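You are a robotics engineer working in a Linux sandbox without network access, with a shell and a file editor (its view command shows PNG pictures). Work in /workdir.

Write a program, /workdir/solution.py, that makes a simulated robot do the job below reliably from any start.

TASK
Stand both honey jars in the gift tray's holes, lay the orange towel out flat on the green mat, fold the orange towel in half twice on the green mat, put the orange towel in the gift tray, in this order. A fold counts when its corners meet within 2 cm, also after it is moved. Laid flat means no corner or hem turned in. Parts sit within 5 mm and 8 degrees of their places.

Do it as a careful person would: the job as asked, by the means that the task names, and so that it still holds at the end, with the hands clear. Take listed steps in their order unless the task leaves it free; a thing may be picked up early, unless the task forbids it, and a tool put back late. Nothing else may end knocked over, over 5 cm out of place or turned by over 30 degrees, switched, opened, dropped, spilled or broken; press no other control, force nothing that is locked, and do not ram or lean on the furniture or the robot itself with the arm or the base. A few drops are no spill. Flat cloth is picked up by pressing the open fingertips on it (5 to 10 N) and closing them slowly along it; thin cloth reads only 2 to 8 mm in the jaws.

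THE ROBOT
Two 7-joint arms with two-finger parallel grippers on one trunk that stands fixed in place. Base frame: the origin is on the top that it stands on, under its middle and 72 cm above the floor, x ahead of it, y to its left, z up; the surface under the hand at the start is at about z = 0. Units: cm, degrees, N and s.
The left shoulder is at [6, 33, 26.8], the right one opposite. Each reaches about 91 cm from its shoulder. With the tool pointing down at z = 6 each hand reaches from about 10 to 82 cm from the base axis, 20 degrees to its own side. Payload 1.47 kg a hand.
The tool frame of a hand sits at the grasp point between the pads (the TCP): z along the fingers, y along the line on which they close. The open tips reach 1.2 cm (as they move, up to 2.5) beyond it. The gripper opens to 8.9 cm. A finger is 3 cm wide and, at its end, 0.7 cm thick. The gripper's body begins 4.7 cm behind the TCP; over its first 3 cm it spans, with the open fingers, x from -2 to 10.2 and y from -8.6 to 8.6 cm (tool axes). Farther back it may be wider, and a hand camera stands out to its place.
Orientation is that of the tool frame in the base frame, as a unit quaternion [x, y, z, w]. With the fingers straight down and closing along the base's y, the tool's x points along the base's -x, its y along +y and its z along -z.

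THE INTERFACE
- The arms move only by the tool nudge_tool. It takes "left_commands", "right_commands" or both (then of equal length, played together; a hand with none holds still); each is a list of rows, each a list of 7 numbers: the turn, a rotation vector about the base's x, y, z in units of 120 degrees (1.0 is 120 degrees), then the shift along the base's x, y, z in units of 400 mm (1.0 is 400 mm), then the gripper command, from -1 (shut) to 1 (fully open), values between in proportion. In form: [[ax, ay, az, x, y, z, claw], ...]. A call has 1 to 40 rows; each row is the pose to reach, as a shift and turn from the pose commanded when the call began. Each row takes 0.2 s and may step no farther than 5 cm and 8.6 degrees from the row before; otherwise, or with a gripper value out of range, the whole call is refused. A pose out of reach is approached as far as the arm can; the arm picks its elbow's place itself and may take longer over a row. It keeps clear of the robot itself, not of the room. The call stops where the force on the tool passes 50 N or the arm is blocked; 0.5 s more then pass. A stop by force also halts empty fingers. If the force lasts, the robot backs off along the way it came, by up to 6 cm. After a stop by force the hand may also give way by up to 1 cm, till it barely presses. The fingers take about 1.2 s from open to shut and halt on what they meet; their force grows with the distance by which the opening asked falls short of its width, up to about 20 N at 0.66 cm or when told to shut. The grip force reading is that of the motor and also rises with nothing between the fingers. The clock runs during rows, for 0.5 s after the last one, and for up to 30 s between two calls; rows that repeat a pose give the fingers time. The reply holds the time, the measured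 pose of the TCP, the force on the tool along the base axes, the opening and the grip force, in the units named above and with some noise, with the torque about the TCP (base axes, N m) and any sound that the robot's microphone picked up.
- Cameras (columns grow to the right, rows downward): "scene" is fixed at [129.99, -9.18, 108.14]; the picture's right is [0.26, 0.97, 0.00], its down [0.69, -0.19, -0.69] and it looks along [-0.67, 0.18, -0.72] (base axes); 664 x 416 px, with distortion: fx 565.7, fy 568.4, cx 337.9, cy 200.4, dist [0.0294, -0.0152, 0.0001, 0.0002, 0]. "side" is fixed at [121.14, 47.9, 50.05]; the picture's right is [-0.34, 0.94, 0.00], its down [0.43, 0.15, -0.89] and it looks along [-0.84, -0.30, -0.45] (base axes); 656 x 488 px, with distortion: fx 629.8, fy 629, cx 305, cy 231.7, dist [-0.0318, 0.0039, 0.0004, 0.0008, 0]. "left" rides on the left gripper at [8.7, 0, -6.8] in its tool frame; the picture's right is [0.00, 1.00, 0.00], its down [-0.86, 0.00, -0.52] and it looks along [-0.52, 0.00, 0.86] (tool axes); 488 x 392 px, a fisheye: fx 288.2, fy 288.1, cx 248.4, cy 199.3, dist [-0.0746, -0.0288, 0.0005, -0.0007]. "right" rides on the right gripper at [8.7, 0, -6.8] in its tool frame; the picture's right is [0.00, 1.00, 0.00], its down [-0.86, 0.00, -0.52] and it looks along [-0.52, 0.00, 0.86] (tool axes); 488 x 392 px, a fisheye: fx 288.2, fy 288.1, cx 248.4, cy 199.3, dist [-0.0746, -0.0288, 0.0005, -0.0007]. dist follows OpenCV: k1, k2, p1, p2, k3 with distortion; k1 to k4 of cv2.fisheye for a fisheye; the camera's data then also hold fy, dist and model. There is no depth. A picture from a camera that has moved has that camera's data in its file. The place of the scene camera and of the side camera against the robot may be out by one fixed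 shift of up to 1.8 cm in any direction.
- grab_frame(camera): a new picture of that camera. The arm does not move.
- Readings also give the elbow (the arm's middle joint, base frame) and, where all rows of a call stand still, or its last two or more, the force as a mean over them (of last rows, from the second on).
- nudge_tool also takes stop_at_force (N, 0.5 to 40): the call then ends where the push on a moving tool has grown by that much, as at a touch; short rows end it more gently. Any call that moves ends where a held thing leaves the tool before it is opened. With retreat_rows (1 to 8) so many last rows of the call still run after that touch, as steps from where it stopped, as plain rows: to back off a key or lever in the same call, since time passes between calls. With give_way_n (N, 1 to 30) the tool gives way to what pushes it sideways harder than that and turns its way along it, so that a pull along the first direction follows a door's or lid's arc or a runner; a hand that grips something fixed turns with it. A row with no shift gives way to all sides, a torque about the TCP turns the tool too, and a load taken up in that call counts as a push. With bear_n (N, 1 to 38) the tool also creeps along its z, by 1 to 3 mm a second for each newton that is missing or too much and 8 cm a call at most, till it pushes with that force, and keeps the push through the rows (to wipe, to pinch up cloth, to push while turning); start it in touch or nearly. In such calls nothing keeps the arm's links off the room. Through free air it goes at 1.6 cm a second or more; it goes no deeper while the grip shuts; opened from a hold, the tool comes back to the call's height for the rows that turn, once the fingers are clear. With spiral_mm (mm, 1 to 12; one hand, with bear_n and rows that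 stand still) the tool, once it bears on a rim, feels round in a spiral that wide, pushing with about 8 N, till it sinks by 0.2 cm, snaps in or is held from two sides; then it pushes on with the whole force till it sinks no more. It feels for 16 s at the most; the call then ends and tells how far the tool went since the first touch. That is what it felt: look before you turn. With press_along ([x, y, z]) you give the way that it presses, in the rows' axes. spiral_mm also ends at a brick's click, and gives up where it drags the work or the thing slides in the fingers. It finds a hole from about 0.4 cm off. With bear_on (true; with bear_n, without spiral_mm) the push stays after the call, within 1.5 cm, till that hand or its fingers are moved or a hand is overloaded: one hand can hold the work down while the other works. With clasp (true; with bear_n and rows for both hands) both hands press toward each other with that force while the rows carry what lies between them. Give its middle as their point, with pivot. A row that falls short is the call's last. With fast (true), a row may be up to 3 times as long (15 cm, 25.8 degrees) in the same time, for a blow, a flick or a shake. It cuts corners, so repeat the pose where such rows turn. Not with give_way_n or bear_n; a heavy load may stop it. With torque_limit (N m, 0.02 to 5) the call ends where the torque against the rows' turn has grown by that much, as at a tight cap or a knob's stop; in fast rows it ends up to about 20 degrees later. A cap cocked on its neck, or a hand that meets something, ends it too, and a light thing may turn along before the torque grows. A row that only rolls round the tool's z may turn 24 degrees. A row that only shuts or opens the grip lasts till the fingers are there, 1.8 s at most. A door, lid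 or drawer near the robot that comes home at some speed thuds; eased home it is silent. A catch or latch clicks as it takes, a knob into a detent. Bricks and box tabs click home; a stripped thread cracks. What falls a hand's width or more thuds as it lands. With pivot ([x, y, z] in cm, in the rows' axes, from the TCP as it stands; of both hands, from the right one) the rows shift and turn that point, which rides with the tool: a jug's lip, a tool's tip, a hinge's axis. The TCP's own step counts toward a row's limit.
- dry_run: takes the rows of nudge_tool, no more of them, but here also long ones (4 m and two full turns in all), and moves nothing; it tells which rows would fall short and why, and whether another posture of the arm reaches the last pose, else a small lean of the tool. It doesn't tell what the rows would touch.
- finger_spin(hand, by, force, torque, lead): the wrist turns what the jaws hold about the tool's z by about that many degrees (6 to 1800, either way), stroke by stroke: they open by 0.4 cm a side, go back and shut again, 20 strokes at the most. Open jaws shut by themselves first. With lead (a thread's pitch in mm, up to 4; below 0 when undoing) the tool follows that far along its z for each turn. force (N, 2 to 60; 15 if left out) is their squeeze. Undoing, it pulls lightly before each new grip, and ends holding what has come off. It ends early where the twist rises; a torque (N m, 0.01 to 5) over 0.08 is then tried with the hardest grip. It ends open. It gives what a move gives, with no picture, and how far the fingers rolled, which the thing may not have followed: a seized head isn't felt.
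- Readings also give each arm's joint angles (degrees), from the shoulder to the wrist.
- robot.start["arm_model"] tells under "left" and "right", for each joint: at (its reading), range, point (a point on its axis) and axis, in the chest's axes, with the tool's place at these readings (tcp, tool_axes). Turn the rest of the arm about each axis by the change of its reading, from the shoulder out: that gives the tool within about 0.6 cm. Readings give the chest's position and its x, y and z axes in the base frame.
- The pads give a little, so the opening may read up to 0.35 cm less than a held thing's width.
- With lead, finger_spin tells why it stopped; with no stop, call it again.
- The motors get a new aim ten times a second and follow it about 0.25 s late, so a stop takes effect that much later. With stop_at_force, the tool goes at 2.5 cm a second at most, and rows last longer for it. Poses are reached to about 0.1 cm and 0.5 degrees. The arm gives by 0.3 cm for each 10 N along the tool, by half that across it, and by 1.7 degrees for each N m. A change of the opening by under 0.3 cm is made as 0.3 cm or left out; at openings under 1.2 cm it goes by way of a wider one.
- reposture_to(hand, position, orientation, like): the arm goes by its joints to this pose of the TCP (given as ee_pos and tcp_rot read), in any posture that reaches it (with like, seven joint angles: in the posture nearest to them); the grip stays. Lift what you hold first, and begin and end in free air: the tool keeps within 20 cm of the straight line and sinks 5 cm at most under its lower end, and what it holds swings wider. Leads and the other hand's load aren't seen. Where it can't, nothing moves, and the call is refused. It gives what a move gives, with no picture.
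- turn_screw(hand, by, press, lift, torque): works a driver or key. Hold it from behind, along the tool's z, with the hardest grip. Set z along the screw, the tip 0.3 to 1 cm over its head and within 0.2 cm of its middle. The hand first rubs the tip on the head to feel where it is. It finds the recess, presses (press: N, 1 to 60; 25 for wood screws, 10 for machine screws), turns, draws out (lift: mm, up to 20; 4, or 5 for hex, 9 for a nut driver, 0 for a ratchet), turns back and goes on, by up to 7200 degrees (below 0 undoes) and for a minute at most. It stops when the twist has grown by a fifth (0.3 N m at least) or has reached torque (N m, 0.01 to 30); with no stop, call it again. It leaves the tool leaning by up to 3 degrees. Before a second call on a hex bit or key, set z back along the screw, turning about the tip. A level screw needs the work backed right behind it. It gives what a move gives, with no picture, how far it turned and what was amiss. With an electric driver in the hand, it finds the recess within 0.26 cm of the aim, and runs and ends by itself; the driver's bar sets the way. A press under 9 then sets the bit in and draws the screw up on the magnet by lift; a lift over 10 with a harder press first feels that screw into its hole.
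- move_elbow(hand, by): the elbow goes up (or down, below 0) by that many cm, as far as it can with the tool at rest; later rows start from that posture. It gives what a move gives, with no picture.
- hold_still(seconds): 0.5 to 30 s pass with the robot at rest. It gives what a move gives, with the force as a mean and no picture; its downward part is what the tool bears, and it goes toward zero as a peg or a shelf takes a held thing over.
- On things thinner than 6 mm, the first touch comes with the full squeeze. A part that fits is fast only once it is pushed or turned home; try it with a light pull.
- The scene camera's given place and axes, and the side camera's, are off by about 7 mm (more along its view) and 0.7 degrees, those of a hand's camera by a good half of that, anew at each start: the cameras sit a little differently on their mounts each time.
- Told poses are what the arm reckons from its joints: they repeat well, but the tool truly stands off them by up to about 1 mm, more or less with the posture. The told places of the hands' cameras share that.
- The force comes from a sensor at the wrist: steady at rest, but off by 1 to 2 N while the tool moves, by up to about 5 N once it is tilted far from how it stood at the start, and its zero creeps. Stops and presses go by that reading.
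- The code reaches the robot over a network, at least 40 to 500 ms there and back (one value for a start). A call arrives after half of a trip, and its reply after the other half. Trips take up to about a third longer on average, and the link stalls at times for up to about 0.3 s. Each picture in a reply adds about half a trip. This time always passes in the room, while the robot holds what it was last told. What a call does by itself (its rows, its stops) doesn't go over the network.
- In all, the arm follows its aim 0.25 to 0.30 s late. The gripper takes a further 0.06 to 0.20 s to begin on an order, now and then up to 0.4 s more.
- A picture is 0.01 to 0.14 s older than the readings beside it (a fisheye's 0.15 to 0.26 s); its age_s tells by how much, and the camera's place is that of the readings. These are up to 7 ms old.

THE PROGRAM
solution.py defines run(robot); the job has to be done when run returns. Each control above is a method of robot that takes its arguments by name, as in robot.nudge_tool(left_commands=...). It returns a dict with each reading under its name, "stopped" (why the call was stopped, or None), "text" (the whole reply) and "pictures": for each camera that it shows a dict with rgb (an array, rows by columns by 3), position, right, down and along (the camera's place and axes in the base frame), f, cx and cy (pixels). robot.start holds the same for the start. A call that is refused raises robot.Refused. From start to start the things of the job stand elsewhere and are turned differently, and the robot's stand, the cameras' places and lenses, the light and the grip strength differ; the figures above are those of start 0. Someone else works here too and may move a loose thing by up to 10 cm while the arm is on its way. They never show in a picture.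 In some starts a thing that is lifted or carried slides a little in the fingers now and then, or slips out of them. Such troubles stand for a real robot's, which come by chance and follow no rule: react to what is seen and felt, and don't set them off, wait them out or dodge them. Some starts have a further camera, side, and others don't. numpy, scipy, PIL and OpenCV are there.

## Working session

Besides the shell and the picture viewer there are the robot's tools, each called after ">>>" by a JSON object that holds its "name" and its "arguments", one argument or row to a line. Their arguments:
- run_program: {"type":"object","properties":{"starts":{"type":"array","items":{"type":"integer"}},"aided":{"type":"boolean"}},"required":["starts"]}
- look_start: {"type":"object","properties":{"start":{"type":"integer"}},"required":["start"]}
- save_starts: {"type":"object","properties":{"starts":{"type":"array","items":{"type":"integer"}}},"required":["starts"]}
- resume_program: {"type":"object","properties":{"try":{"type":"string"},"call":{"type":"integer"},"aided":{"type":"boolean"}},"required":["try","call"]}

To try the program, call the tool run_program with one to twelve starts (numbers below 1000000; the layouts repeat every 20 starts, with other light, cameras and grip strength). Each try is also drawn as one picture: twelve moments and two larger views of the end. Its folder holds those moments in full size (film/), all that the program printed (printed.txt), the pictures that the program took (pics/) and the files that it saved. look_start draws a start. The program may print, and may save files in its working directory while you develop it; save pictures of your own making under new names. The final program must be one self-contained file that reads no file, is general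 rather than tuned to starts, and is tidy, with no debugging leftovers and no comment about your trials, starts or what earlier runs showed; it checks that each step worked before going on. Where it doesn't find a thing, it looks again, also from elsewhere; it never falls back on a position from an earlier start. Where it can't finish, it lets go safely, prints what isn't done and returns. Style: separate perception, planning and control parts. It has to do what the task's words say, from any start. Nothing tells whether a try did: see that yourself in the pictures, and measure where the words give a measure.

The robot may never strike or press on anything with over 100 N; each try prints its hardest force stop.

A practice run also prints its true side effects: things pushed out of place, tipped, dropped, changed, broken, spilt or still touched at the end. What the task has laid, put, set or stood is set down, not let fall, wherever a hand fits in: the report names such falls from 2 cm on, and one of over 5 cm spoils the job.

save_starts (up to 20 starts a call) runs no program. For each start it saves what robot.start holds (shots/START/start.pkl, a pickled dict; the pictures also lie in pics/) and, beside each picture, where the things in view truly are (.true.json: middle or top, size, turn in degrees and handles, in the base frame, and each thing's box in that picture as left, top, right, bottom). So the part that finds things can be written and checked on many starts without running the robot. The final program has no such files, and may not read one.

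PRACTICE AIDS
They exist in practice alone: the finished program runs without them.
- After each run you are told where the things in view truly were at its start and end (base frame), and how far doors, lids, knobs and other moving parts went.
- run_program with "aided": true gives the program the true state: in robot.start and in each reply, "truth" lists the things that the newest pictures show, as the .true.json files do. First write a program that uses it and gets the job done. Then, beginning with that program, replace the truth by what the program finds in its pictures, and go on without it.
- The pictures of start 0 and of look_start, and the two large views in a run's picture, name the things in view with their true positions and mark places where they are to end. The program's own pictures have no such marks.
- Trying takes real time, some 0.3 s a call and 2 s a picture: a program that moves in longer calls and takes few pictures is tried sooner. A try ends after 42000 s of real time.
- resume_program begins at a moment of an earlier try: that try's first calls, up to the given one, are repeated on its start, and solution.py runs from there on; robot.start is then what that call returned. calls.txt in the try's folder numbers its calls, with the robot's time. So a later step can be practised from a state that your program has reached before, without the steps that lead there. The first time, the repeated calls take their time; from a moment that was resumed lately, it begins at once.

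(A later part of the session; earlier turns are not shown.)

```bash
cd /workdir && cat src/d_control.py
```

```text
# ------------------------------------------------------------------ control

class Arms:
    """Moves the two hands along straight lines between poses and keeps the newest readings."""

    def __init__(self, robot):
        self.robot = robot
        self.readings = dict(robot.start)
        self.aim = {}
        for hand in HANDS:
            self.aim[hand] = pose((0, 0), 0, gap=FULL_GAP)
            self.adopt_measured(hand)

    def at(self, hand):
        return np.array(self.readings[hand + '_ee_pos'], float)

    def turned(self, hand):
        return Rotation.from_quat(self.readings[hand + '_tcp_rot'])

    def tips(self, hand):
        return self.at(hand) + self.turned(hand).apply([0, 0, 2.5])

    def span(self):
        return np.linalg.norm(self.tips('left') - self.tips('right'))

    def width(self, hand):
        return self.readings[hand + '_grip_width']

    def call(self, control, **arguments):
        try:
            reply = getattr(self.robot, control)(**arguments)
        except self.robot.Refused as refusal:
            raise Setback(f'{control} was refused: {refusal}')
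        self.readings.update(reply)
        return reply

    def adopt_measured(self, hand):
        self.aim[hand] = pose_of(self.at(hand), self.turned(hand), self.aim[hand][3], self.aim[hand][6])

    def commands(self, paths):
        rows = {}
        for hand, poses in paths.items():
            back = self.turned(hand).inv()
            rows[hand + '_commands'] = [
                [*((orientation(p) * back).as_rotvec(degrees=True) / 120).tolist(),
                 *((p[:3] - self.at(hand)) / 40).tolist(),
                 float(np.clip(2 * p[6] / FULL_GAP - 1, -1, 1))] for p in poses]
        return rows

    def interpolate(self, ways, step, turn):
        """Cuts the ways, lists of poses of equal length for each hand, into rows that keep in step."""
        paths = {hand: [] for hand in ways}
        last = {hand: changed(self.aim[hand], xy=self.at(hand)[:2], z=self.at(hand)[2]) for hand in ways}
        for stops in zip(*ways.values()):
            stops = dict(zip(ways, stops))
            legs = [stops[hand] - last[hand] for hand in ways]
            count = int(np.ceil(max(max(np.linalg.norm(d[:3]) / step, (abs(d[3]) + np.linalg.norm(d[4:6])) / turn, 1)
                                    for d in legs)))
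            for hand, d in zip(ways, legs):
                paths[hand] += [last[hand] + d * k / count for k in range(1, count + 1)]
            last = stops
        return paths

    def follow(self, ways, step=4.5, turn=7., **options):
        """Moves through the ways and returns why the move was stopped, or None."""
        paths = self.interpolate(ways, step, turn)
        count = len(next(iter(paths.values())))
        for first in range(0, count, 40):
            part = {hand: poses[first:first + 40] for hand, poses in paths.items()}
            stopped = self.call('nudge_tool', **self.commands(part), **options)['stopped']
            for hand, poses in part.items():
                self.aim[hand] = poses[-1].copy()
            if stopped or 'bear_n' in options or any(self.is_off(hand) for hand in part):
                for hand in part:
                    self.adopt_measured(hand)
                return stopped or (None if 'bear_n' in options else 'fell short')
        return None

    def is_off(self, hand):
        twist = (orientation(self.aim[hand]) * self.turned(hand).inv()).magnitude()
        return np.linalg.norm(self.aim[hand][:3] - self.at(hand)) > 1.5 or np.degrees(twist) > 3

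    def can_follow(self, ways):
        return 'fall short' not in self.robot.dry_run(**self.commands(self.interpolate(ways, 60., 60.)))['text']

    def reposture(self, hand, goal):
        """Goes to the pose with the elbow straight up and the wrist in the middle of its range."""
        azimuth, mirror = bearing(goal[:2] - SHOULDER[hand]), np.sign(SHOULDER[hand][1])
        like = [-mirror * azimuth, -15., 0., 110., 0., 75., mirror * (goal[3] - azimuth - 180.)]
        self.call('reposture_to', hand=hand, position=goal[:3].tolist(),
                  orientation=orientation(goal).as_quat().tolist(), like=np.array(like).tolist())
        self.aim[hand] = changed(goal, gap=self.aim[hand][6])
        self.adopt_measured(hand)

    def contortion(self, hand):
        """How awkwardly the arm stands: over 1 with the elbow far out to one side or the wrist flipped over."""
        wrist = self.at(hand) - self.turned(hand).apply([0, 0, WRIST_TO_TOOL])
        aside = (self.readings[hand + '_elbow'][:2] - SHOULDER[hand]) @ normal(unit(wrist[:2] - SHOULDER[hand]))
        return max(abs(aside) / 24., abs(self.readings[hand + '_joint angles'][4]) / 125.)


class Hands(Arms):
    """What the hands can do with jars and cloth. A skill that doesn't work raises Setback."""

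    def move(self, ways, **options):
        stopped = self.follow(ways, **options)
        if stopped:
            raise Setback(stopped)

    def is_in_the_way(self, hand, way, room):
        return distance_to_way([self.aim[other_than(hand)], *way], self.at(hand)[:2]) < room

    def travel(self, goals, height=16.):
        """Takes empty hands to their goals over everything that stands on the table; an idle hand makes room."""
        def ways():
            return {hand: way_round(hand, self.aim[hand], goal, height) + [goal] for hand, goal in goals.items()}

        for other in set(HANDS) - set(goals):
            if self.aim[other][6] > 2. and self.is_in_the_way(other, *ways().values(), 27.):
                self.rest([other])
            elif self.is_in_the_way(other, *ways().values(), 13.):
                raise Setback('the hands are in the way of each other')
        if max(map(self.contortion, goals)) > 1. or self.follow(ways()):
            self.rest(list(goals))
            self.move(ways())

    def raise_elbows(self, hands):
        for hand in hands:
            if self.contortion(hand) > .25:
                with suppress(Setback):
                    self.call('move_elbow', hand=hand, by=15.)

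    def rest(self, hands):
        """Takes empty hands aside and there, well apart, brings their arms out of any awkward posture."""
        apart = {hand: (self.at(hand) - self.at(other_than(hand)))[:2] for hand in hands}
        if any(np.linalg.norm(offset) < 16. for offset in apart.values()):
            self.follow({hand: [changed(self.aim[hand], shift=(*7. * unit(offset), 0.))] for hand, offset in apart.items()},
                        step=.5, stop_at_force=12.)
        stuck = self.follow({hand: way_round(hand, self.aim[hand], parked(hand), 18.) for hand in hands})
        if stuck:
            for hand in sorted(hands, key=lambda hand: np.linalg.norm(self.at(hand) - parked(hand)[:3])) * 2:
                out = self.at(hand)[:2] - SHOULDER[hand]
                xy = SHOULDER[hand] + unit(out) * np.clip(np.linalg.norm(out), 28., 34.)
                self.follow({hand: [changed(self.aim[hand], z=max(self.at(hand)[2], 14.))]})
                self.follow({hand: [changed(self.aim[hand], xy=xy, z=24.)]})
                self.follow({hand: way_round(hand, self.aim[hand], parked(hand), 18.)})
        for hand in hands:
            if (stuck or self.contortion(hand) > .4) and self.at(hand)[2] > 18. and self.span() > 42.:
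                with suppress(Setback):
                    self.reposture(hand, parked(hand))

    def picture(self, hand, goal, **others):
        self.travel({hand: goal, **others})
        return self.snapshot(hand)

    def snapshot(self, hand):
        return self.call('grab_frame', camera=hand)['pictures'][hand]

    def set_gap(self, hands, gap):
        self.follow({hand: [changed(self.aim[hand], gap=gap)] * 2 for hand in hands})

    def lower(self, hand, goal, force):
        """Goes to the goal unless the hand touches something first, and tells whether it did."""
        return self.follow({hand: [goal]}, step=.5, stop_at_force=force) is not None

    def let_go(self, hands, gap=4.):
        self.set_gap(hands, gap)
        up = {hand: [raised(self.aim[hand], 6.)] for hand in hands}
        if self.follow(up):
            self.follow(up)

    def take_jar(self, hand, grip):
        self.travel({hand: raised(grip, 5.3)}, 12.)
        if self.lower(hand, grip, 5.):
            raise Setback('the fingers met something beside the jar')
        self.set_gap([hand], 0.)
        if abs(self.width(hand) - 2 * JAR_RADIUS) > .5:
            raise Setback('the jar is not in the fingers')

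    def seat_jar(self, hand, seated):
        """Lowers the held jar into a hole, feeling for it if the jar lands on the rim."""
        self.lower(hand, raised(seated, -.6), 4.)
        if 1.4 < self.at(hand)[2] - seated[2] < 2.8:
            self.follow({hand: [self.aim[hand]] * 3}, bear_n=8., spiral_mm=5., press_along=[0, 0, -1])
        if self.at(hand)[2] > seated[2] + 1.6:
            raise Setback('the jar did not go into the hole')

    def reach_down(self, poses):
        self.travel({hand: raised(p, 5.) for hand, p in poses.items()}, 12.)
        self.raise_elbows(poses)
        self.move({hand: [raised(p, .45)] for hand, p in poses.items()}, step=2.)

    def rise(self, hands, by=6.):
        self.move({hand: [raised(self.aim[hand], by)] for hand in hands}, step=by / 3)

    def pinch(self, grips, force=7., gathered=1.3):
        self.reach_down(grips)
        self.gather(grips, gathered, force)

    def gather(self, hands, gathered, force):
        """Presses the open fingertips on the cloth, gathers a ridge between them, shuts on it and lifts it a little."""
        self.follow({hand: [changed(self.aim[hand], gap=gap) for gap in np.linspace(self.aim[hand][6], gathered, 7)]
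                     for hand in hands}, bear_n=force, press_along=[0, 0, -1])
        self.set_gap(hands, 0.)
        self.rise(hands, 2.)
        self.check_held(hands)

    def press_open(self, hand, start, end):
        """Bears on the cloth with both fingertips and parts them."""
        self.reach_down({hand: start})
        self.follow({hand: [raised(p, .45) for p in [start] * 3 + list(np.linspace(start, end, 9))]},
                    bear_n=7.5, press_along=[0, 0, -1])
        self.rise([hand], 4.)

    def pin(self, hand):
        """Holds the cloth under the fingertips down till that hand is moved again."""
        self.follow({hand: [self.aim[hand]] * 2}, bear_n=8., bear_on=True, press_along=[0, 0, -1])

    def stroke(self, ways, force=4.):
        """Bears on the cloth under the fingertips, takes it along the ways and lifts off."""
        self.follow({hand: [self.aim[hand]] + [raised(p, .3) for p in way] for hand, way in ways.items()},
                    step=.8, turn=5., bear_n=force, press_along=[0, 0, -1])
        self.rise(ways)

    def holds(self, hand):
        return self.aim[hand][6] < .5 and self.width(hand) >= ONE_LAYER

    def check_held(self, hands):
        if not all(self.holds(hand) for hand in hands):
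            raise Setback('the fingers are empty')

    def put_back(self, hands):
        """Lowers the hands till they or what they hold touch down, and lets go."""
        self.follow({hand: [changed(self.aim[hand], z=3.1)] for hand in hands}, step=1., stop_at_force=4.)
        self.let_go(hands, max(4., *(self.width(hand) + 2.2 for hand in hands)))

    def carry(self, ways, step=3.):
        self.move(ways, step=step)
        self.check_held(ways)

    def stretch(self, middle, height, widest):
        """Draws the hands apart till the cloth between them is taut, or to the widest, and returns their distance."""
        self.follow(in_turn(both_hands(middle, widest, height)), step=.25, stop_at_force=2.5)
        self.check_held(HANDS)
        return self.span() - .2
```

```bash
cd /workdir && cat src/e_job.py
```

```text
# ------------------------------------------------------------------ the job

class Job:
    def __init__(self, robot):
        self.hands = Hands(robot)
        self.mounts = {hand: np.zeros(6) for hand in HANDS}
        self.mat = self.brink = self.tray = self.hem_phase = None

    # Looking

    def look(self, hand, goal, **others):
        return View(self.hands.picture(hand, goal, **others), self.mounts[hand])

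    def search(self, what, lookouts, find):
        """Looks from one place after another till find makes the thing out."""
        for xy, height in lookouts:
            hand = nearest_hand(np.array(xy))
            other = other_than(hand)
            found = find(self.look(hand, watching(xy, height), **{other: parked(other)}))
            if found is not None:
                return found
        raise Setback(f'{what} is nowhere to be seen')

    def survey(self):
        """Finds the mat, and by its straight sides how the hand cameras truly sit."""
        self.hands.reposture('right', pose((35, -30), 30))
        self.hands.reposture('left', pose((38, 22), 32))
        mat = self.search('the mat', [((40, 12), 46), ((40, -20), 46), ((40, 40), 46)], rough_mat)
        over = np.array([max(mat.middle[0], 32.), mat.middle[1]])
        pictures = [('left', self.hands.picture('left', watching(over + [0, y], height, yaw, pitch), right=parked('right')))
                    for y, height, yaw, pitch in ((-7, 42, 100, 31), (0, 46, 180, 20), (11, 40, 260, 25))]
        mat = Rectangle.around(np.concatenate([mat_points(View(picture)) for _, picture in pictures]))
        pictures += [('right', self.hands.picture('right', watching(over - [0, 8], 42, yaw, 25.), left=parked('left')))
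                     for yaw in (200, 265)]
        self.mat, self.mounts = fit_mat(pictures, mat)
        self.brink = find_brink(View(pictures[0][1], self.mounts['left']), self.mat)

    def beside_mat(self, x, y):
        return np.array([max(self.mat.middle[0] + x, 30.), self.mat.middle[1] + y])

    def locate_tray(self):
        lookouts = [(self.beside_mat(x, y), 44) for x, y in ((4, 37), (12, 30), (-4, 42), (4, -37))]
        self.tray = self.search('the tray', lookouts, find_tray)

    def loose_jars(self, hand, seated):
        """Where jars stand beside the tray; if there are none, one that has fallen is stood there first."""
        def find(view):
            lids = [lid for lid in find_lids(view, view.origin[:2], 32.)
                    if self.tray.outside(view.on_level(view.pixels(np.r_[lid, JAR_HEIGHT]), HOLE_RIM)) > -1.
                    and self.tray.outside(lid) > 1. and clear_of_robot(lid) > 0]
            righted = (self.right_jar(hand, near, 5., seated) for near in ([] if lids else find_stray_jars(view, seated)))
            return lids or next(([jar] for jar in righted if jar is not None), None)

        lookouts = [(self.beside_mat(x, y), 40) for x, y in ((2, 14), (4, 42), (8, -5), (-8, 0), (0, -20), (-12, 55))]
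        return self.search('a jar', lookouts, find)

    def silhouette(self, xy, height=46., hand='left', z=.3, **others):
        return towel_on_mat(self.look(hand, watching(xy, height), **others), self.mat, self.brink, z)

    def measure(self, expected, z=.3):
        """Looks at the towel where it should lie as that rectangle; returns its silhouette and true rectangle."""
        cloth = self.silhouette(expected.middle, min(max(expected.size) + 6., 46.), z=z, right=parked('right'))
        return cloth, cloth.rectangle(expected.size)

    def measure_in_tray(self, compartment):
        cloth = towel_in_tray(self.look('left', watching(compartment.place(2., 0.), 31.)), compartment)
        return cloth, cloth.rectangle(PACKET_SIZE)

    def locate_heap(self):
        lookouts = [(self.beside_mat(x, y), 44) for x, y in ((5, -22), (5, 5), (15, -35), (-5, -40))]
        with suppress(Setback):
            return self.search('the towel', lookouts, lambda view: find_heap(view, self.mat, self.tray))
        self.locate_tray()
        compartment = compartment_of(self.tray)
        cloth = self.measure_in_tray(compartment)[0]
        return compartment.place(*np.clip(compartment.local(cloth.inside.mean(0)), -3.5, 3.5))

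    # The jars

    def stand_jars(self):
        self.locate_tray()
        hand = nearest_hand(self.tray.middle)
        holes = sorted(HOLES, key=lambda hole: np.linalg.norm(self.tray.place(*hole) - SHOULDER[hand]))
        if np.linalg.norm(lean_to_reach(hand, self.tray.place(*holes[0]))) < 5:
            holes.reverse()
        for count, hole in enumerate(holes):
            self.fill_hole(hand, hole, holes[:count])

    def look_closely(self, hand, xy, height, off=0.):
        return self.look(hand, fingertips(hand, xy, height, easy_yaw(hand, xy) + off, FULL_GAP))

    def fill_hole(self, hand, hole, filled):
        for count in range(7):
            place, seated = self.tray.place(*hole), [self.tray.place(*other) for other in filled]
            for off in (-60., 60., 0.) if count else (0.,):
                view = self.look_closely(hand, place, 17., off)
                if any(np.linalg.norm(lid - place) < 1.1 for lid in find_lids(view, place, 5., JAR_HEIGHT + TRAY_FLOOR)):
                    return
            try:
                place = find_hole(view, place)
                if place is None:
                    raise Setback('the hole is not where it was')
                self.move_jar(hand, place, seated)
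            except Setback:
                self.free_hands()
                self.locate_tray()
                with suppress(Setback):
                    self.right_jar(hand, self.tray.place(*np.mean(HOLES, axis=0)), 9., seated)
                self.free_hands()
        raise Setback('a jar does not stand in its hole')

    def move_jar(self, hand, hole, seated):
        jars = sorted(self.loose_jars(hand, seated), key=lambda jar: min(
            np.linalg.norm(jar - hole), 2 * np.linalg.norm(jar - self.open_spot(hand))))
        others = jars[1:] + seated
        for take, put in jar_grips(hand, jars[0], hole, others)[:12]:
            if self.hands.can_follow({hand: way_round(hand, self.hands.aim[hand], take, 16.)
                                      + way_round(hand, take, put, 16.)}):
                break
        else:
            raise Setback('the jar is out of reach')
        view = self.look(hand, changed(take, z=19., gap=FULL_GAP))
        lids = [lid for lid in find_lids(view, jars[0], 14.) if all(np.linalg.norm(lid - other) > 2. for other in others)]
        if not lids:
            self.right_jar(hand, jars[0], 9., others)
        lids = [lid for lid in lids if np.linalg.norm(lid - jars[0]) < 2.]
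        if not lids:
            raise Setback('the jar is not where it was')
        take = changed(take, xy=lids[0])
        self.hands.take_jar(hand, take)
        take, put = changed(take, gap=0.), changed(put, gap=0.)
        way = way_round(hand, take, raised(put, 5.), JAR_GRIP + TRAY_RIM + 2.)
        if any(distance_to_way(way, other) < 8.2 for other in others):
            way = way_round(hand, take, raised(put, 5.), JAR_GRIP + JAR_HEIGHT + 3.)
        self.hands.carry({hand: way})
        try:
            self.hands.seat_jar(hand, put)
        except Setback:
            self.hands.carry({hand: way_round(hand, self.hands.aim[hand], raised(take, 3.), 18.)})
            raise
        self.hands.let_go([hand], JAR_GAP - .3)

    def open_spot(self, hand):
        return SHOULDER[hand] + 46. * unit(self.mat.middle + [13., -15.] - SHOULDER[hand])

    def right_jar(self, hand, near, reach, seated):
        """Stands the jar that has fallen near that place on the mat and returns where; None if there is no jar."""
        hands, spot = self.hands, self.open_spot(hand)
        obstacles = np.r_[tray_rims(self.tray), jar_walls(seated)]
        for _ in range(6):
            over = SHOULDER[hand] + unit(near - SHOULDER[hand]) * np.clip(np.linalg.norm(near - SHOULDER[hand]), 19., 62.)
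            views = [self.look_closely(hand, over, 20., off) for off in (-90., 0., 90.)]
            for jar in find_standing_jars(views, near, reach):
                if all(np.linalg.norm(jar - other) > 3. for other in seated):
                    return jar
            jar = fit_jar(views, near, reach, seated)
            if jar is None:
                return None
            middle, axis = jar
            for take, put in rightings(hand, middle, axis, spot, obstacles):
                if hands.can_follow({hand: way_round(hand, hands.aim[hand], take, 16.)}):
                    hands.take_jar(hand, take)
                    hands.carry({hand: way_round(hand, hands.aim[hand], put, 17. if self.tray.outside(near) < 9. else 8.)})
                    hands.put_back([hand])
                    hands.rest([hand])
                    near, reach = spot, 7.
                    break
            else:
                start, end = freeing(hand, middle, axis, spot, obstacles)
                hands.reach_down({hand: raised(start, .5)})
                hands.stroke({hand: [end]}, 3.)
                near, reach = end[:2], 7.
        raise Setback('a jar lies on its side')

    # Spreading the towel

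    def insist(self, hands, pinch):
        """Calls pinch, with the number of the try, till it doesn't fail."""
        for count in range(2):
            try:
                return pinch(count)
            except Setback:
                self.hands.put_back([hand for hand in hands if self.hands.at(hand)[2] < 8.] or hands)
        return pinch(2)

    def take_tip(self, hand, over, direction, **others):
        """Pinches the corner that sticks out farthest in that direction."""
        def pinch(count):
            tip = self.silhouette(over, 36., hand, **others).tip(direction)
            self.hands.pinch({hand: tip_grip(hand, *tip, .4 * count)})

        self.insist([hand], pinch)

    def lane(self):
        """The x along which the towel is trailed, well away from the table's edge."""
        return min(self.brink - 19., 36.)

    def trail(self, hand):
        """Trails the towel, held anywhere, over the mat; the left hand takes the corner that comes last."""
        x, y = self.lane(), self.mat.middle[1]
        side, first, clear = (1, min(y + 22., 28.), 42.) if hand == 'left' else (-1, y - 33., 24.)
        top = pose((x, first), 42.)
        self.hands.carry({hand: [changed(self.hands.aim[hand], z=clear), top, top, top] + [
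            pose((x, first - side * along), z, lean=(0., -side * lean)) for along, z, lean in ((2, 39, 0), (42, 21, 15), (49, 4.5, 25))]})
        self.hands.let_go([hand], 6.)
        self.take_tip('left', (max(x, 31.), first - 22. * side), heading(90 * side), right=parked('right'))

    def take_heap(self, hand, heap):
        """Pinches the towel anywhere."""
        grip, other = fingertips(hand, heap, .3, 180., 7.), other_than(hand)
        self.hands.travel({other: parked(other), hand: raised(grip, 7.)})
        self.hands.lower(hand, grip, 4.)
        self.hands.gather([hand], 2., 5.)

    def take_corner(self):
        """Gets a corner of the towel into the left hand."""
        if not any(map(self.hands.holds, HANDS)):
            heap = self.locate_heap()
            if self.mat.outside(heap) < -6.:
                self.take_tip('left', (max(heap[0], 32.), heap[1]), heading(-55.), right=parked('right'))
            else:
                self.take_heap('left' if heap[1] > self.mat.middle[1] else 'right', heap)
        if self.hands.holds('right'):
            self.trail('right')

    def take_diagonal(self, middle):
        """From one corner in the left hand to opposite corners in both; returns their distance."""
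        hands, x = self.hands, self.lane() - 1.
        top, over = fingertips('left', (x, -2.), 53., lean=25. * heading(-50)), (max(x + 1., 31.), 8.)
        for _ in range(4):
            hands.carry({'left': [changed(hands.aim['left'], z=max(hands.aim['left'][2], 24.)), top, top, top,
                                  raised(top, -2.), pose((x + 1., 32), 37.), pose((x + 1., 37), 29.)]})
            tail = None
            with suppress(Setback):
                tail = self.silhouette(over, 36., 'right').tip(heading(-90))[0]
            if tail is None or tail[1] > 18.:
                hands.travel({'right': parked('right')})
                self.trail('left')
                continue
            self.take_tip('right', over, heading(-90))
            hands.carry(in_turn(both_hands(middle, 30., 30.)))
            span = hands.stretch(middle, 30., 47.)
            if span > TOWEL_LENGTH - 4.:
                return span
            self.keep_towel_in('right')
            self.trail('right')
        raise Setback('the hands do not get opposite corners')

    def take_long_hem(self):
        """From any heap to both hands holding the ends of a long hem; returns their distance."""
        hands, near = self.hands, min(self.brink - 24., 25.)
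        y = self.mat.middle[1] + near - 29.
        start, end = np.array([min(self.brink - 4., 53.), y]), np.array([near, y])
        self.take_corner()
        span = self.take_diagonal(start)
        self.lay(start, end, span, 25.)
        hands.carry(in_turn(*[both_hands(end, span - 3., 7.)] * 2))
        view = View(hands.snapshot('right'), self.mounts['right'])
        hand, side = ('left', 1) if stripe_bearing(view, end + [3.5, 14. - span / 2]) > 0 else ('right', -1)
        hands.carry(in_turn(both_hands(end, span, .8)))
        hands.let_go([hand])
        self.take_tip(hand, (min(start[0] - 7., 44.), y + 8. * side), heading(25 * side))

        middle = np.array([30., self.mat.middle[1] - 1.])
        hands.carry(in_turn(both_hands(middle, 26., 34.)))
        span = hands.stretch(middle, 34., 42.)
        if not TOWEL_WIDTH - 1. < span < TOWEL_LENGTH - 1.7:
            self.keep_towel_in(hand)
            raise Setback('the hands do not hold a long hem')
        return span

    def lay(self, start, end, span, hanging):
        first, *stations = laying_down(start, end, span, hanging)
        self.hands.carry(in_turn(first, first))
        self.hands.carry(in_turn(*stations), step=2.5)

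    def spread(self):
        """Lays the towel flat and returns its rectangle.

        The held hem is let go just beyond the table's edge, where its creases fall open, and then drawn back.
        One hand or the other has the towel all that time.
        """
        place, hands = spreading_place(self.mat), self.hands
        end = np.array([self.brink + 2.5, max(place.middle[1], self.mat.middle[1] - 2.)])
        span = self.take_long_hem()
        self.lay(np.array([max(end[0] - TOWEL_WIDTH - 9., 19.), end[1]]), end, span, TOWEL_WIDTH - 1.)
        hands.let_go(['left'])
        cloth = self.silhouette((self.brink - 16., end[1] + 3.), 42.)
        seen = cloth.rectangle(place.size)
        if abs(seen.size[1] - TOWEL_LENGTH) > 6. or cloth.outline[:, 0].min() > self.brink - 17.:
            raise Setback('the towel did not open out')

        sheet = replace(seen, middle=seen.place((TOWEL_WIDTH - seen.size[0]) / 2, 0.), size=place.size)
        spots = {'left': (-13., 9.), 'right': (-13., -16.)} if place.turn else {'left': (-12.5, 16.), 'right': (-12.5, -16.)}
        hands.reach_down({'left': fingertips('left', sheet.place(*spots['left']))})
        hands.pin('left')
        hands.let_go(['right'])
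        hands.reach_down({'right': fingertips('right', sheet.place(*spots['right']))})
        hands.stroke({hand: [fingertips(hand, place.place(*spot))] for hand, spot in spots.items()})
        return self.smooth_corners(place)

    def smooth_corners(self, sheet):
        """Strokes out the corners that are bent or turned in, and returns the flat towel's rectangle."""
        for tolerance in (.55, .8, .85):
            cloth, sheet = self.measure(replace(sheet, size=np.array([TOWEL_WIDTH, TOWEL_LENGTH])))
            bent = [corner for corner in sheet.corners() if cloth.missing(corner) > tolerance and clear_of_robot(corner) > 6.]
            if not bent or tolerance > .8 or cloth.flaw(sheet) > 7. or sheet.size[1] < TOWEL_LENGTH - 2.5:
                break
            for corner in bent:
                self.smooth_corner(sheet, corner)
        if bent or cloth.flaw(sheet) > 1. or np.abs(sheet.size - [TOWEL_WIDTH, TOWEL_LENGTH]).max() > .9:
            raise Setback('the towel does not lie flat')
        self.hem_phase = sum(cloth.stripe_phase(sheet.place(-sheet.size[0] / 2, y), sheet.axes()[0]) for y in (-8., 0., 8.))
        return sheet

    def smooth_corner(self, sheet, corner):
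        """One hand holds the long hem down while the other strokes along it and out over the corner."""
        end, side = np.sign(sheet.local(corner))
        hand, other = HANDS[::int(side)]

        def on_hem(which, inside):
            return fingertips(which, corner - np.array([1.4 * end, inside * side]) @ sheet.axes(), 0., 180. + sheet.turn)

        self.hands.reach_down({hand: on_hem(hand, 9.), other: on_hem(other, 31.)})
        self.hands.pin(other)
        self.hands.stroke({hand: [on_hem(hand, -1.5)]}, 2.5)
        self.hands.rise([other])

    # Folding

    def lift_middle(self, sheet, doubled, inset):
        """Pinches both ends of the sheet's middle line; tells whether all layers come up, and evenly."""
        hands, (gap, force) = self.hands, (5., 11.) if doubled else (4., 7.)
        try:
            hands.pinch(both_hands(sheet.middle, sheet.size[0] - 2 * inset, 0., sheet.turn, 180. + sheet.turn, gap=gap), force)
            hands.rise(HANDS, 3.)
            even = not doubled or is_even(
                [towel_on_mat(View(hands.snapshot(hand), self.mounts[hand]), self.mat, self.brink).sides(sheet, end)
                 for hand, end in zip(HANDS, (-1, 1))])
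        except Setback:
            return False
        return even and all((2.6 if doubled and hand == 'right' else 1.5) * ONE_LAYER < hands.width(hand) < .8 for hand in HANDS)

    def smooth_middle(self, sheet):
        """Draws a ridge along the sheet's middle line flat again, and returns the sheet's new rectangle."""
        for count in range(4):
            cloth, smoothed = self.measure(sheet)
            slack, end = max((sheet.size[1] - cloth.sides(sheet, end).sum(), end) for end in (-1, 1))
            if not .6 < slack < 9. or count == 3:
                break
            middle = sheet.place(max(end * (sheet.size[0] / 2 - 3.), 20. - sheet.middle[0]), 0.)
            start, goal = (both_hands(middle, span, 0., sheet.turn - 90., sheet.turn + 180.) for span in (20., 21.5 + slack))
            self.hands.reach_down(start)
            self.hands.stroke(in_turn(goal), 3.)
        if cloth.flaw(smoothed) > 1.4 or np.abs(smoothed.size - sheet.size).max() > 1.2:
            raise Setback('the towel is out of shape')
        return smoothed

    def fold(self, sheet, doubled):
        """Folds the sheet in half along its own x and returns the new rectangle, whose crease faces the robot."""
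        hands, size = self.hands, np.array([sheet.size[1] / 2, sheet.size[0]])
        for count in range(3):
            if count:
                sheet = self.smooth_middle(sheet)
            if self.lift_middle(sheet, doubled, (1.6 if doubled else 1.4) + .4 * count):
                break
            hands.put_back(HANDS)
        else:
            raise Setback('the towel does not come up evenly')
        crease = np.array([min(self.brink - 4., 56.) - size[0], max(self.mat.corners()[:, 1].min() + size[1] / 2 + 2.5, 0.)])
        hands.carry(in_turn(*combing(sheet, hands.span(), self.brink, crease, 35 if doubled else 20)), step=2.2)
        hands.set_gap(HANDS, 3.)
        hands.move({hand: [changed(hands.aim[hand], shift=(-3., 0., 0.), lean=hands.aim[hand][4:6] - [7., 0.])] for hand in HANDS}, step=1.5)
        hands.rise(HANDS)
        hands.rest(HANDS)
        cloth, folded = self.measure(Rectangle(crease + [size[0] / 2, 0.], 0., size), z=.6)
        if not (is_neat(cloth, folded, size) and (doubled or hems_meet(cloth, folded))):
            raise Setback('the corners of the fold do not meet')
        return folded

    def press_out(self, hand, packet, height):
        for start, end in pressing_out(hand, packet, height):
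            self.hands.press_open(hand, start, end)

    def corners_meet(self, cloth, packet):
        return is_neat(cloth, packet, PACKET_SIZE) and np.max([cloth.shortfall(packet, end, self.hem_phase) for end in (-1, 1)]) < 1.55

    def fold_twice(self, sheet):
        """Returns the packet's rectangle; its spine is on its own plus y side and its corners are at its minus x end."""
        folded = self.fold(self.fold(sheet, doubled=False), doubled=True)
        self.press_out('right', folded.crosswise(), .5)
        turned = Rectangle(np.array([np.clip(self.mat.middle[0] + 5., 30., 39.), self.mat.middle[1] - 7.]), 0., PACKET_SIZE)
        self.slide_packet(folded.crosswise(), replace(turned, turn=-6.), .3)
        for count in range(2):
            cloth, packet = self.measure(turned, z=.6)
            if self.corners_meet(cloth, packet):
                return packet
            if count or np.abs(packet.size - PACKET_SIZE).max() > 2.5:
                raise Setback('the corners of the folds do not meet')
            self.press_out('left', packet, .5)

    # Packing

    def take_spine(self, packet):
        """The right hand holds the packet's spine up, so that the left can clamp all layers flat at its middle."""
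        hands, (pleat, held_up) = self.hands, raising_spine(packet)
        hands.pinch({'right': pleat}, 6., 1.8)
        hands.carry({'right': [held_up]}, step=2.)
        way = clamping_spine(packet, hands.tips('right'))
        hands.travel({'left': changed(way[0], shift=(0., 9., 8.))})
        hands.move({'left': way}, step=2.5)
        hands.carry({'left': [changed(way[-1], gap=gap) for gap in (3., 1.5, 0., 0.)]})
        along, outward = packet.axes()
        hands.move({'right': [changed(held_up, shift=(*2. * along, -1.))]})
        hands.set_gap(['right'], 4.)
        hands.move({'right': [changed(hands.aim['right'], shift=(*(x * along + y * outward), z))
                              for x, y, z in ((2., -4., 5.), (2., -20., 12.))]})

    def pack(self, packet):
        """Draws the packet into the tray by its spine, and there smooths it and slides it to the middle."""
        self.locate_tray()
        compartment = compartment_of(self.tray)
        self.take_spine(self.measure(packet, z=.6)[1])
        self.hands.carry({'left': over_the_rim(self.hands.tips('left')[:2], compartment)}, step=2.)
        self.hands.let_go(['left'], 3.)
        for count in range(4):
            cloth, packet = self.measure_in_tray(compartment)
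            askew, smooth = compartment.turn - packet.turn, count > 0 and self.corners_meet(cloth, packet)
            if smooth and (count > 2 or np.linalg.norm(packet.middle - compartment.middle) < .35 and abs(askew) < 4.5):
                return
            if count > 2 or np.abs(packet.size - PACKET_SIZE).max() > 2.5:
                raise Setback('the towel does not lie neatly in the tray')
            if not smooth:
                self.press_out('left', packet, TRAY_FLOOR + .5)
            self.slide_packet(packet, replace(compartment, turn=compartment.turn + np.clip(askew, -4., 4.)), TRAY_FLOOR + .3)

    def slide_packet(self, start, goal, height):
        """Moves the packet with the open fingers on its middle; they close along the rectangles' own x."""
        first, last = (fingertips('left', place.middle, height, place.turn + 90., 7.8) for place in (start, goal))
        self.hands.reach_down({'left': first})
        self.hands.stroke({'left': [last]})

    # After a setback

    def bring_down(self, holding):
        """Takes the held towel over the mat and lowers it till it lies there."""
        hands = self.hands
        shift = [self.lane() - 3., self.mat.middle[1] - 8.] - np.mean([hands.tips(hand)[:2] for hand in holding], axis=0)
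        clear = 16. if len(holding) == 2 else 36.
        hands.follow({hand: [raised(hands.aim[hand], max(16. - hands.at(hand)[2], 0.))]
                      + [fingertips(hand, hands.tips(hand)[:2] + shift, z, hands.aim[hand][3])
                         for z in (max(hands.tips(hand)[2], clear), 6.)] for hand in holding}, step=3.)

    def keep_towel_in(self, hand):
        """Leaves the towel in that hand, or else in the other, and takes the free hand out of the way."""
        hands = self.hands
        if all(map(hands.holds, HANDS)):
            self.bring_down(HANDS)
        free = [other_than(hand)] if hands.holds(hand) else [each for each in HANDS if not hands.holds(each)]
        hands.let_go(free, 6.)
        hands.rest(free)

    def free_hands(self):
        """Sets down whatever the hands hold and takes them aside."""
        hands = self.hands
        hands.call('hold_still', seconds=1.)
        holding = [hand for hand in HANDS if hands.holds(hand)]
        if holding and max(map(hands.width, holding)) < 3.:
            if len(holding) == 1:
                self.keep_towel_in(*holding)
            self.bring_down(holding)
        if holding:
            hands.put_back(holding)
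        for hand in HANDS:
            if hands.at(hand)[2] < 16.:
                hands.let_go([hand], max(hands.width(hand), JAR_GAP))
        hands.rest(HANDS)

    def recover(self, keep_hold):
        """Gets ready to spread the towel anew; a corner that is still held saves looking for one."""
        if keep_hold:
            with suppress(Setback):
                return self.keep_towel_in('left')
        self.free_hands()

    def fold_and_pack(self):
        """Goes through all steps of the towel, and from the beginning again where one does not come out well."""
        for attempt in range(ATTEMPTS):
            began = self.hands.readings['time']
            try:
                return self.pack(self.fold_twice(self.spread()))
            except Setback:
                if attempt == ATTEMPTS - 1:
                    raise
                self.recover(keep_hold=self.hands.readings['time'] - began > 30.)


def run(robot):
    job = Job(robot)
    steps = [(job.survey, 'find the mat'), (job.stand_jars, 'stand both jars in the holes'),
             (job.fold_and_pack, 'lay the towel flat, fold it twice and put it in the tray')]
    try:
        while steps:
            steps[0][0]()
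            steps.pop(0)
    except Setback as setback:
        print(f'Not done, because {setback}:', '; '.join(name for _, name in steps))
    with suppress(Setback):
        job.free_hands()
```

```bash
cd /workdir && cat dev/y6.py && cat dev/x4.py && cat dev/trace.py && cat dev/build.sh && cat dev/ed.py
```

```text
# ---- resume harness: each queue entry is a python snippet
def say(*a): log('>',*a)
def restore(name):
    import glob
    d=pickle.load(open(sorted(glob.glob(f'/workdir/keep/{name}/*.pkl'))[-1],'rb'))
    J.mounts,J.mat,J.tray,J.brink=d['mounts'],Rectangle(**d['mat']),Rectangle(**d['tray']),d['brink']
def _run(robot):
    Q=json.load(open('/workdir/dev/queue.json')); P=Q.pop(0); json.dump(Q,open('/workdir/dev/queue.json','w'))
    J=globals()['J']=Job(robot); H=globals()['H']=J.hands; H.call('hold_still',seconds=.5)
    try: exec(P,globals())
    except Setback as e: say('!!',e)
def TC(): return np.array(tw()['own_corners'])
def show(tag):
    C=TC(); say(tag,'spread %.1f'%max(np.linalg.norm(a-b) for a in C for b in C),'at',C[3,:2],str(np.round(C-[*C[3,:2],0],1).tolist()).replace(' ',''),'w %.2f %.2f'%(H.width('left'),H.width('right')))


def crop(cam,at,half):
    r=H.call('grab_frame',camera=cam)['pictures'][cam]; P=np.array(at,float)-r['position']; d=P@r['along']
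    u=int(r['cx']+r['f']*(P@r['right'])/d); v=int(r['cy']+r['f']*(P@r['down'])/d); w=int(2*half*r['f']/d)
    return cv2.resize(cv2.getRectSubPix(r['rgb'][:,:,::-1].copy(),(w,w*3//4),(u,v)),(400,300),interpolation=cv2.INTER_CUBIC)
def see(tag,at=None,half=17.,cams=('scene','side')):
    at=[*(H.tips('left')[:2]-[0,5]),3.] if at is None else at; show(tag)
    im=np.vstack([crop(c,at,half) for c in cams]); cv2.putText(im,tag,(4,18),0,.6,(0,0,255),2); cv2.imwrite('%s/see_%06.1f.png'%(KEEP,H.readings['time']),im)
def begin():
    global P,CP
    restore('102_start%d'%S); CP=compartment_of(J.tray); C=TC()[:,:2].mean(0)
    P=J.measure(Rectangle(C+PACKET_SIZE/2,0.,PACKET_SIZE),.6)[1]; show('begin')
def result(): c,R=J.measure_in_tray(CP); show('result %s flaw %.1f'%(fmt(R),c.flaw(R))); return R
def watch_pack(tags='',way_in=None):
    def look(tag,at=None):
        if tag in tags.split(): see(tag,at)
    pleat,held_up=raising_spine(P); at=[*P.middle,3.]
    H.pinch({'right':pleat},6.,1.8); H.carry({'right':[held_up]},step=2.); look('up',at)
    way=clamping_spine(P,H.tips('right'))
    H.travel({'left':changed(way[0],shift=(0.,9.,8.))}); H.move({'left':way},step=2.5)
    H.carry({'left':[changed(way[-1],gap=gap) for gap in (3.,1.5,0.,0.)]}); look('clamp',at)
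    along,outward=P.axes()
    H.move({'right':[changed(held_up,shift=(*2.*along,-1.))]}); H.set_gap(['right'],4.)
    H.move({'right':[changed(H.aim['right'],shift=(*(x*along+y*outward),z)) for x,y,z in ((2.,-4.,5.),(2.,-20.,12.))]}); look('released',at)
    W=(way_in or over_the_rim)(H.tips('left')[:2],CP); part=[]
    for k,p in enumerate(W):
        part.append(p)
        if 'way%d'%k in tags or k==len(W)-1: H.move({'left':part},step=2.); part=[]; look('way%d'%k)
    H.let_go(['left'],3.); result()
def shape(lifts=((8.5,40.),)):
    pleat,held_up=raising_spine(P); H.pinch({'right':pleat},6.,1.8); T=H.tips('right'); o=P.axes()[1]
    for z,pitch in lifts:
        H.carry({'right':[fingertips('right',T[:2],z,P.turn+90.,0.,pitch*o)]},step=2.); show('up'); say('tips',H.tips('right'))
        for w in (watching(T[:2]+[-8,8],30.,180.,31.),watching(T[:2]+[-5,20],11.,270.,-24.)):
            H.move({'left':[watching(T[:2]+[-5,24],28.,225.,0.),w]}); H.snapshot('left')
def flat():
    C=TC()[:,:2]; cloth,R=J.measure(Rectangle(C.mean(0),0.,np.array([31.5,43.])))
    J.hem_phase=sum(cloth.stripe_phase(R.place(-R.size[0]/2,y),R.axes()[0]) for y in (-8.,0.,8.))
    say('flat',fmt(R),'flaw %.1f open %.2f top %.1f'%(cloth.flaw(R),tw()['lies_open'],tw()['top_z']),'diag %.1f %.1f'%(np.linalg.norm(C[0]-C[2]),np.linalg.norm(C[1]-C[3]))); return R
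def unshear(R,by,force=4.):
    a,b=R.place(-12,17),R.place(12,-17); d=unit(b-a); yaw=nearest_turn(bearing(d)+90,180.)
    H.reach_down({'left':fingertips('left',a,0.,yaw),'right':fingertips('right',b,0.,yaw)})
    H.follow({h:[H.aim[h]]*3+[changed(H.aim[h],shift=(*(k*d*by/2),0.))]*2 for h,k in zip(HANDS,(-1,1))},step=.3,bear_n=force,press_along=[0,0,-1])
    C=TC(); say('pulled diag %.1f %.1f'%(np.linalg.norm(C[0]-C[2]),np.linalg.norm(C[1]-C[3])),H.readings['left_wrist_force'],H.readings['right_wrist_force'])
    H.rise(HANDS)
def inward(R,tag): say(tag,*['(%4.1f %4.1f z%3.1f)'%(*(R.size/2-np.abs(R.local(t[:2]))),t[2]) for t in TC()[ORDER]])
def order():
    global ORDER; C=TC(); ORDER=[np.argmax((C-C.mean(0))[:,:2]@s) for s in ((-1,1),(-1,-1),(1,-1),(1,1))]
def reverse(R,side,gaps=(2.6,4.4,3.2,4.8),root=4.8,force=6.):
    hand=HANDS[side<0]; tip=R.place(R.size[0]/2,side*R.size[1]/2); u=-unit(np.array([1,side])@R.axes()); yaw=nearest_turn(bearing(u)+90.,180.)
    W=[raised(fingertips(hand,tip+(root-g/2)*u,.2,yaw,g),.45) for g in gaps]
    H.reach_down({hand:raised(W[0],-.45)})
    H.follow({hand:[W[0]]*2+[p for a,b in zip(W,W[1:]) for p in np.linspace(a,b,6)]},bear_n=force,press_along=[0,0,-1]); H.rise([hand]); inward(R,'reversed %d'%side)
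LIMIT=600
_recover=Job.recover
def recover(s,**k):
    if s.hands.readings['time']>LIMIT: raise Setback('dev limit')
    CUR['cycle']=CUR.get('cycle',0)+1; _recover(s,**k); log('note |')
Job.recover=recover


# ---- development tracing
import functools, os, time, traceback
LOG=open('log.txt','w'); DEPTH=[0]; CUR={}
np.set_printoptions(precision=1,suppress=True,linewidth=250)
def log(*a): print('%6.1f'%CUR['A'].readings['time'],' '*DEPTH[0],*a,file=LOG,flush=True)
def things():
    T=CUR['A'].readings.get('truth') or []
    return T['things'] if isinstance(T,dict) else T
def tw():
    t=[t for t in things() if 'towel' in t['name']]
    return t[0] if t else None
def tws():
    t=tw()
    if not t: return ''
    c=np.array(t['own_corners']); d=lambda i,j:round(float(np.linalg.norm(c[i]-c[j])),1)
    return 'C%s o%.2f top%.1f d%s'%(str(c.tolist()).replace(' ',''),t['lies_open'],t['top_z'],str([d(0,1),d(1,2),d(2,3),d(3,0),d(0,2),d(1,3)]).replace(' ',''))
def hs():
    L=CUR['A'].readings
    return ' '.join('%s%s w%.2f'%(h[0],str(np.round(L[h+'_ee_pos'],1).tolist()).replace(' ',''),L[h+'_grip_width']) for h in HANDS)
def fmt(r):
    if isinstance(r,Rectangle): return 'R(%s %.1f %s %.1f)'%(r.middle,r.turn,r.size,r.skew)
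    if isinstance(r,(float,np.floating)): return '%.2f'%r
    if isinstance(r,(tuple,list)): return ' '.join(fmt(x) for x in r)
    if isinstance(r,np.ndarray): return str(r)
    return '' if r is None or not isinstance(r,(str,int,bool,np.bool_)) else str(r)
def trace(cls,name,state=True):
    f=getattr(cls,name)
    @functools.wraps(f)
    def g(*a,**k):
        DEPTH[0]+=1
        try: r=f(*a,**k)
        except Setback as e:
            DEPTH[0]-=1
            if not getattr(e,'told',0): log('!!',name,str(e)[:200],hs(),tws()); e.told=1
            raise
        DEPTH[0]-=1
        log(name,fmt(r),*((hs(),tws()) if state else ()))
        return r
    setattr(cls,name,g)
_init=Arms.__init__
def init(s,robot): CUR['A']=s; CUR['n']=0; _init(s,robot)
Arms.__init__=init
_follow=Arms.follow
def follow(s,ways,*a,**k):
    r=_follow(s,ways,*a,**k)
    if r and 'stop_at_force' not in k: log('   stop:',r[:110],hs(),'goal',*[w[-1] for w in ways.values()],*[np.round(s.readings[h+'_joint angles']).astype(int) for h in ways])
    return r
Arms.follow=follow
for n in ('gather','stretch','let_go','stroke','press_open','take_jar','seat_jar'): trace(Hands,n)
for n in ('rectangle','flaw','sides','shortfall'): trace(Silhouette,n,False)
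trace(Silhouette,'tip')
for n in ('survey','locate_tray','locate_heap','loose_jars','fill_hole','move_jar','take_long_hem','trail','smooth_corner','smooth_middle','right_jar'): trace(Job,n,False)
for n in ('spread','lift_middle','fold','pack','take_spine','fold_twice','keep_towel_in','free_hands'): trace(Job,n)
import json
DATA=open('data.jsonl','w')
def rec(tag,**k):
    t=tw(); A=CUR['A']
    d=dict(tag=tag,t=A.readings['time'],cycle=CUR.get('cycle'),C=t and t['own_corners'],open=t and t['lies_open'],top=t and t['top_z'],
           tips={h:np.round(A.tips(h),2).tolist() for h in HANDS},w={h:A.width(h) for h in HANDS},**k)
    print(json.dumps(d,default=lambda o:[*np.round(o.middle,2),round(o.turn,2),*np.round(o.size,2),round(o.skew,2)] if isinstance(o,Rectangle) else np.round(o,3).tolist()),file=DATA,flush=True)
def after(cls,name,fn):
    f=getattr(cls,name)
    def g(*a,**k):
        r=f(*a,**k); fn(r,*a,**k); return r
    setattr(cls,name,g)
after(Hands,'gather',lambda r,*a,**k: rec('gather'))
after(Hands,'carry',lambda r,*a,**k: rec('carry'))
after(Silhouette,'rectangle',lambda r,s,size: rec('rect',R=r,flaw=Silhouette.flaw.__wrapped__(s,r),size=size,miss=[s.missing(c) for c in r.corners()],pic=CUR.get('pic')))
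for n in ('spread','fold','pack'): after(Job,n,lambda r,*a,n=n,**k: rec(n,R=r))
_sb=stripe_bearing
def stripe_bearing(*a): r=_sb(*a); log('stripes','%.0f'%r); return r
after(Job,'survey',lambda r,J: log('brink',J.brink-J.mat.middle[0]))
def jars(): return [t for t in things() if 'jar' in t['name']]
S=int(os.getcwd().split('start')[-1]) if 'start' in os.getcwd() else 0
after(Silhouette,'sides',lambda r,s,sheet,end: rec('sides',sides=r,R=sheet,end=end,pic=CUR.get('pic')))
after(Job,'lift_middle',lambda r,*a: rec('lift',ok=bool(r)))
import pickle
KEEP='/workdir/keep/'+os.path.basename(os.getcwd())
_jinit=Job.__init__
def jinit(s,r): CUR['J']=s; os.makedirs(KEEP,exist_ok=True); _jinit(s,r)
Job.__init__=jinit
def keep(r,H,hand):
    J=CUR.get('J')
    if not J or J.mat is None: return
    CUR['pic']=n='%s/%06.1f'%(KEEP,H.readings['time']); cv2.imwrite(n+'.jpg',r['rgb'][:,:,::-1],[1,97,cv2.IMWRITE_JPEG_SAMPLING_FACTOR,cv2.IMWRITE_JPEG_SAMPLING_FACTOR_444])
    pickle.dump(dict(cam={k:v for k,v in r.items() if k!='rgb'},hand=hand,mounts=J.mounts,mat=vars(J.mat),tray=J.tray and vars(J.tray),brink=J.brink,aim=H.aim,call=CUR['n'],truth=things()),open(n+'.pkl','wb'))
after(Hands,'snapshot',keep)
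after(Arms,'call',lambda *a,**k: CUR.update(n=CUR['n']+1))
_run=run
def run(robot):
    try: _run(robot)
    except Exception: traceback.print_exc(file=LOG); LOG.flush(); raise
    log('END',hs(),tws(),'cpu',round(time.process_time()))

_rep=Arms.reposture
def rep(s,h,g): log('reposture',h,np.round(s.readings[h+'_joint angles']).astype(int)); _rep(s,h,g)
Arms.reposture=rep
_fj=fit_jar
def fit_jar(v,*a):
    r=_fj(v,*a)
    if len(v)>1: log('lying',fmt(r),[(t['centre'],t['tilt']) for t in jars() if np.linalg.norm(a[0]-t['centre'][:2])<12])
    return r
#!/bin/bash
# usage: build.sh [dev files...]
cd /workdir; cat src/[a-e]_*.py "$@" > solution.py; python3 -m pyflakes solution.py 2>/dev/null; python3 -c "import solution"
def sub(path,old,new,cnt=1):
    s=open(path).read(); assert s.count(old)>=1,(path,old[:60]); open(path,'w').write(s.replace(old,new,cnt))
def cut(path,a,b,new):
    s=open(path).read(); i=s.index(a); j=s.index(b,i) if b else len(s); open(path,'w').write(s[:i]+new+s[j:])
A,B,C,D,E='src/a_head.py','src/b_perception.py','src/c_planning.py','src/d_control.py','src/e_job.py'
```

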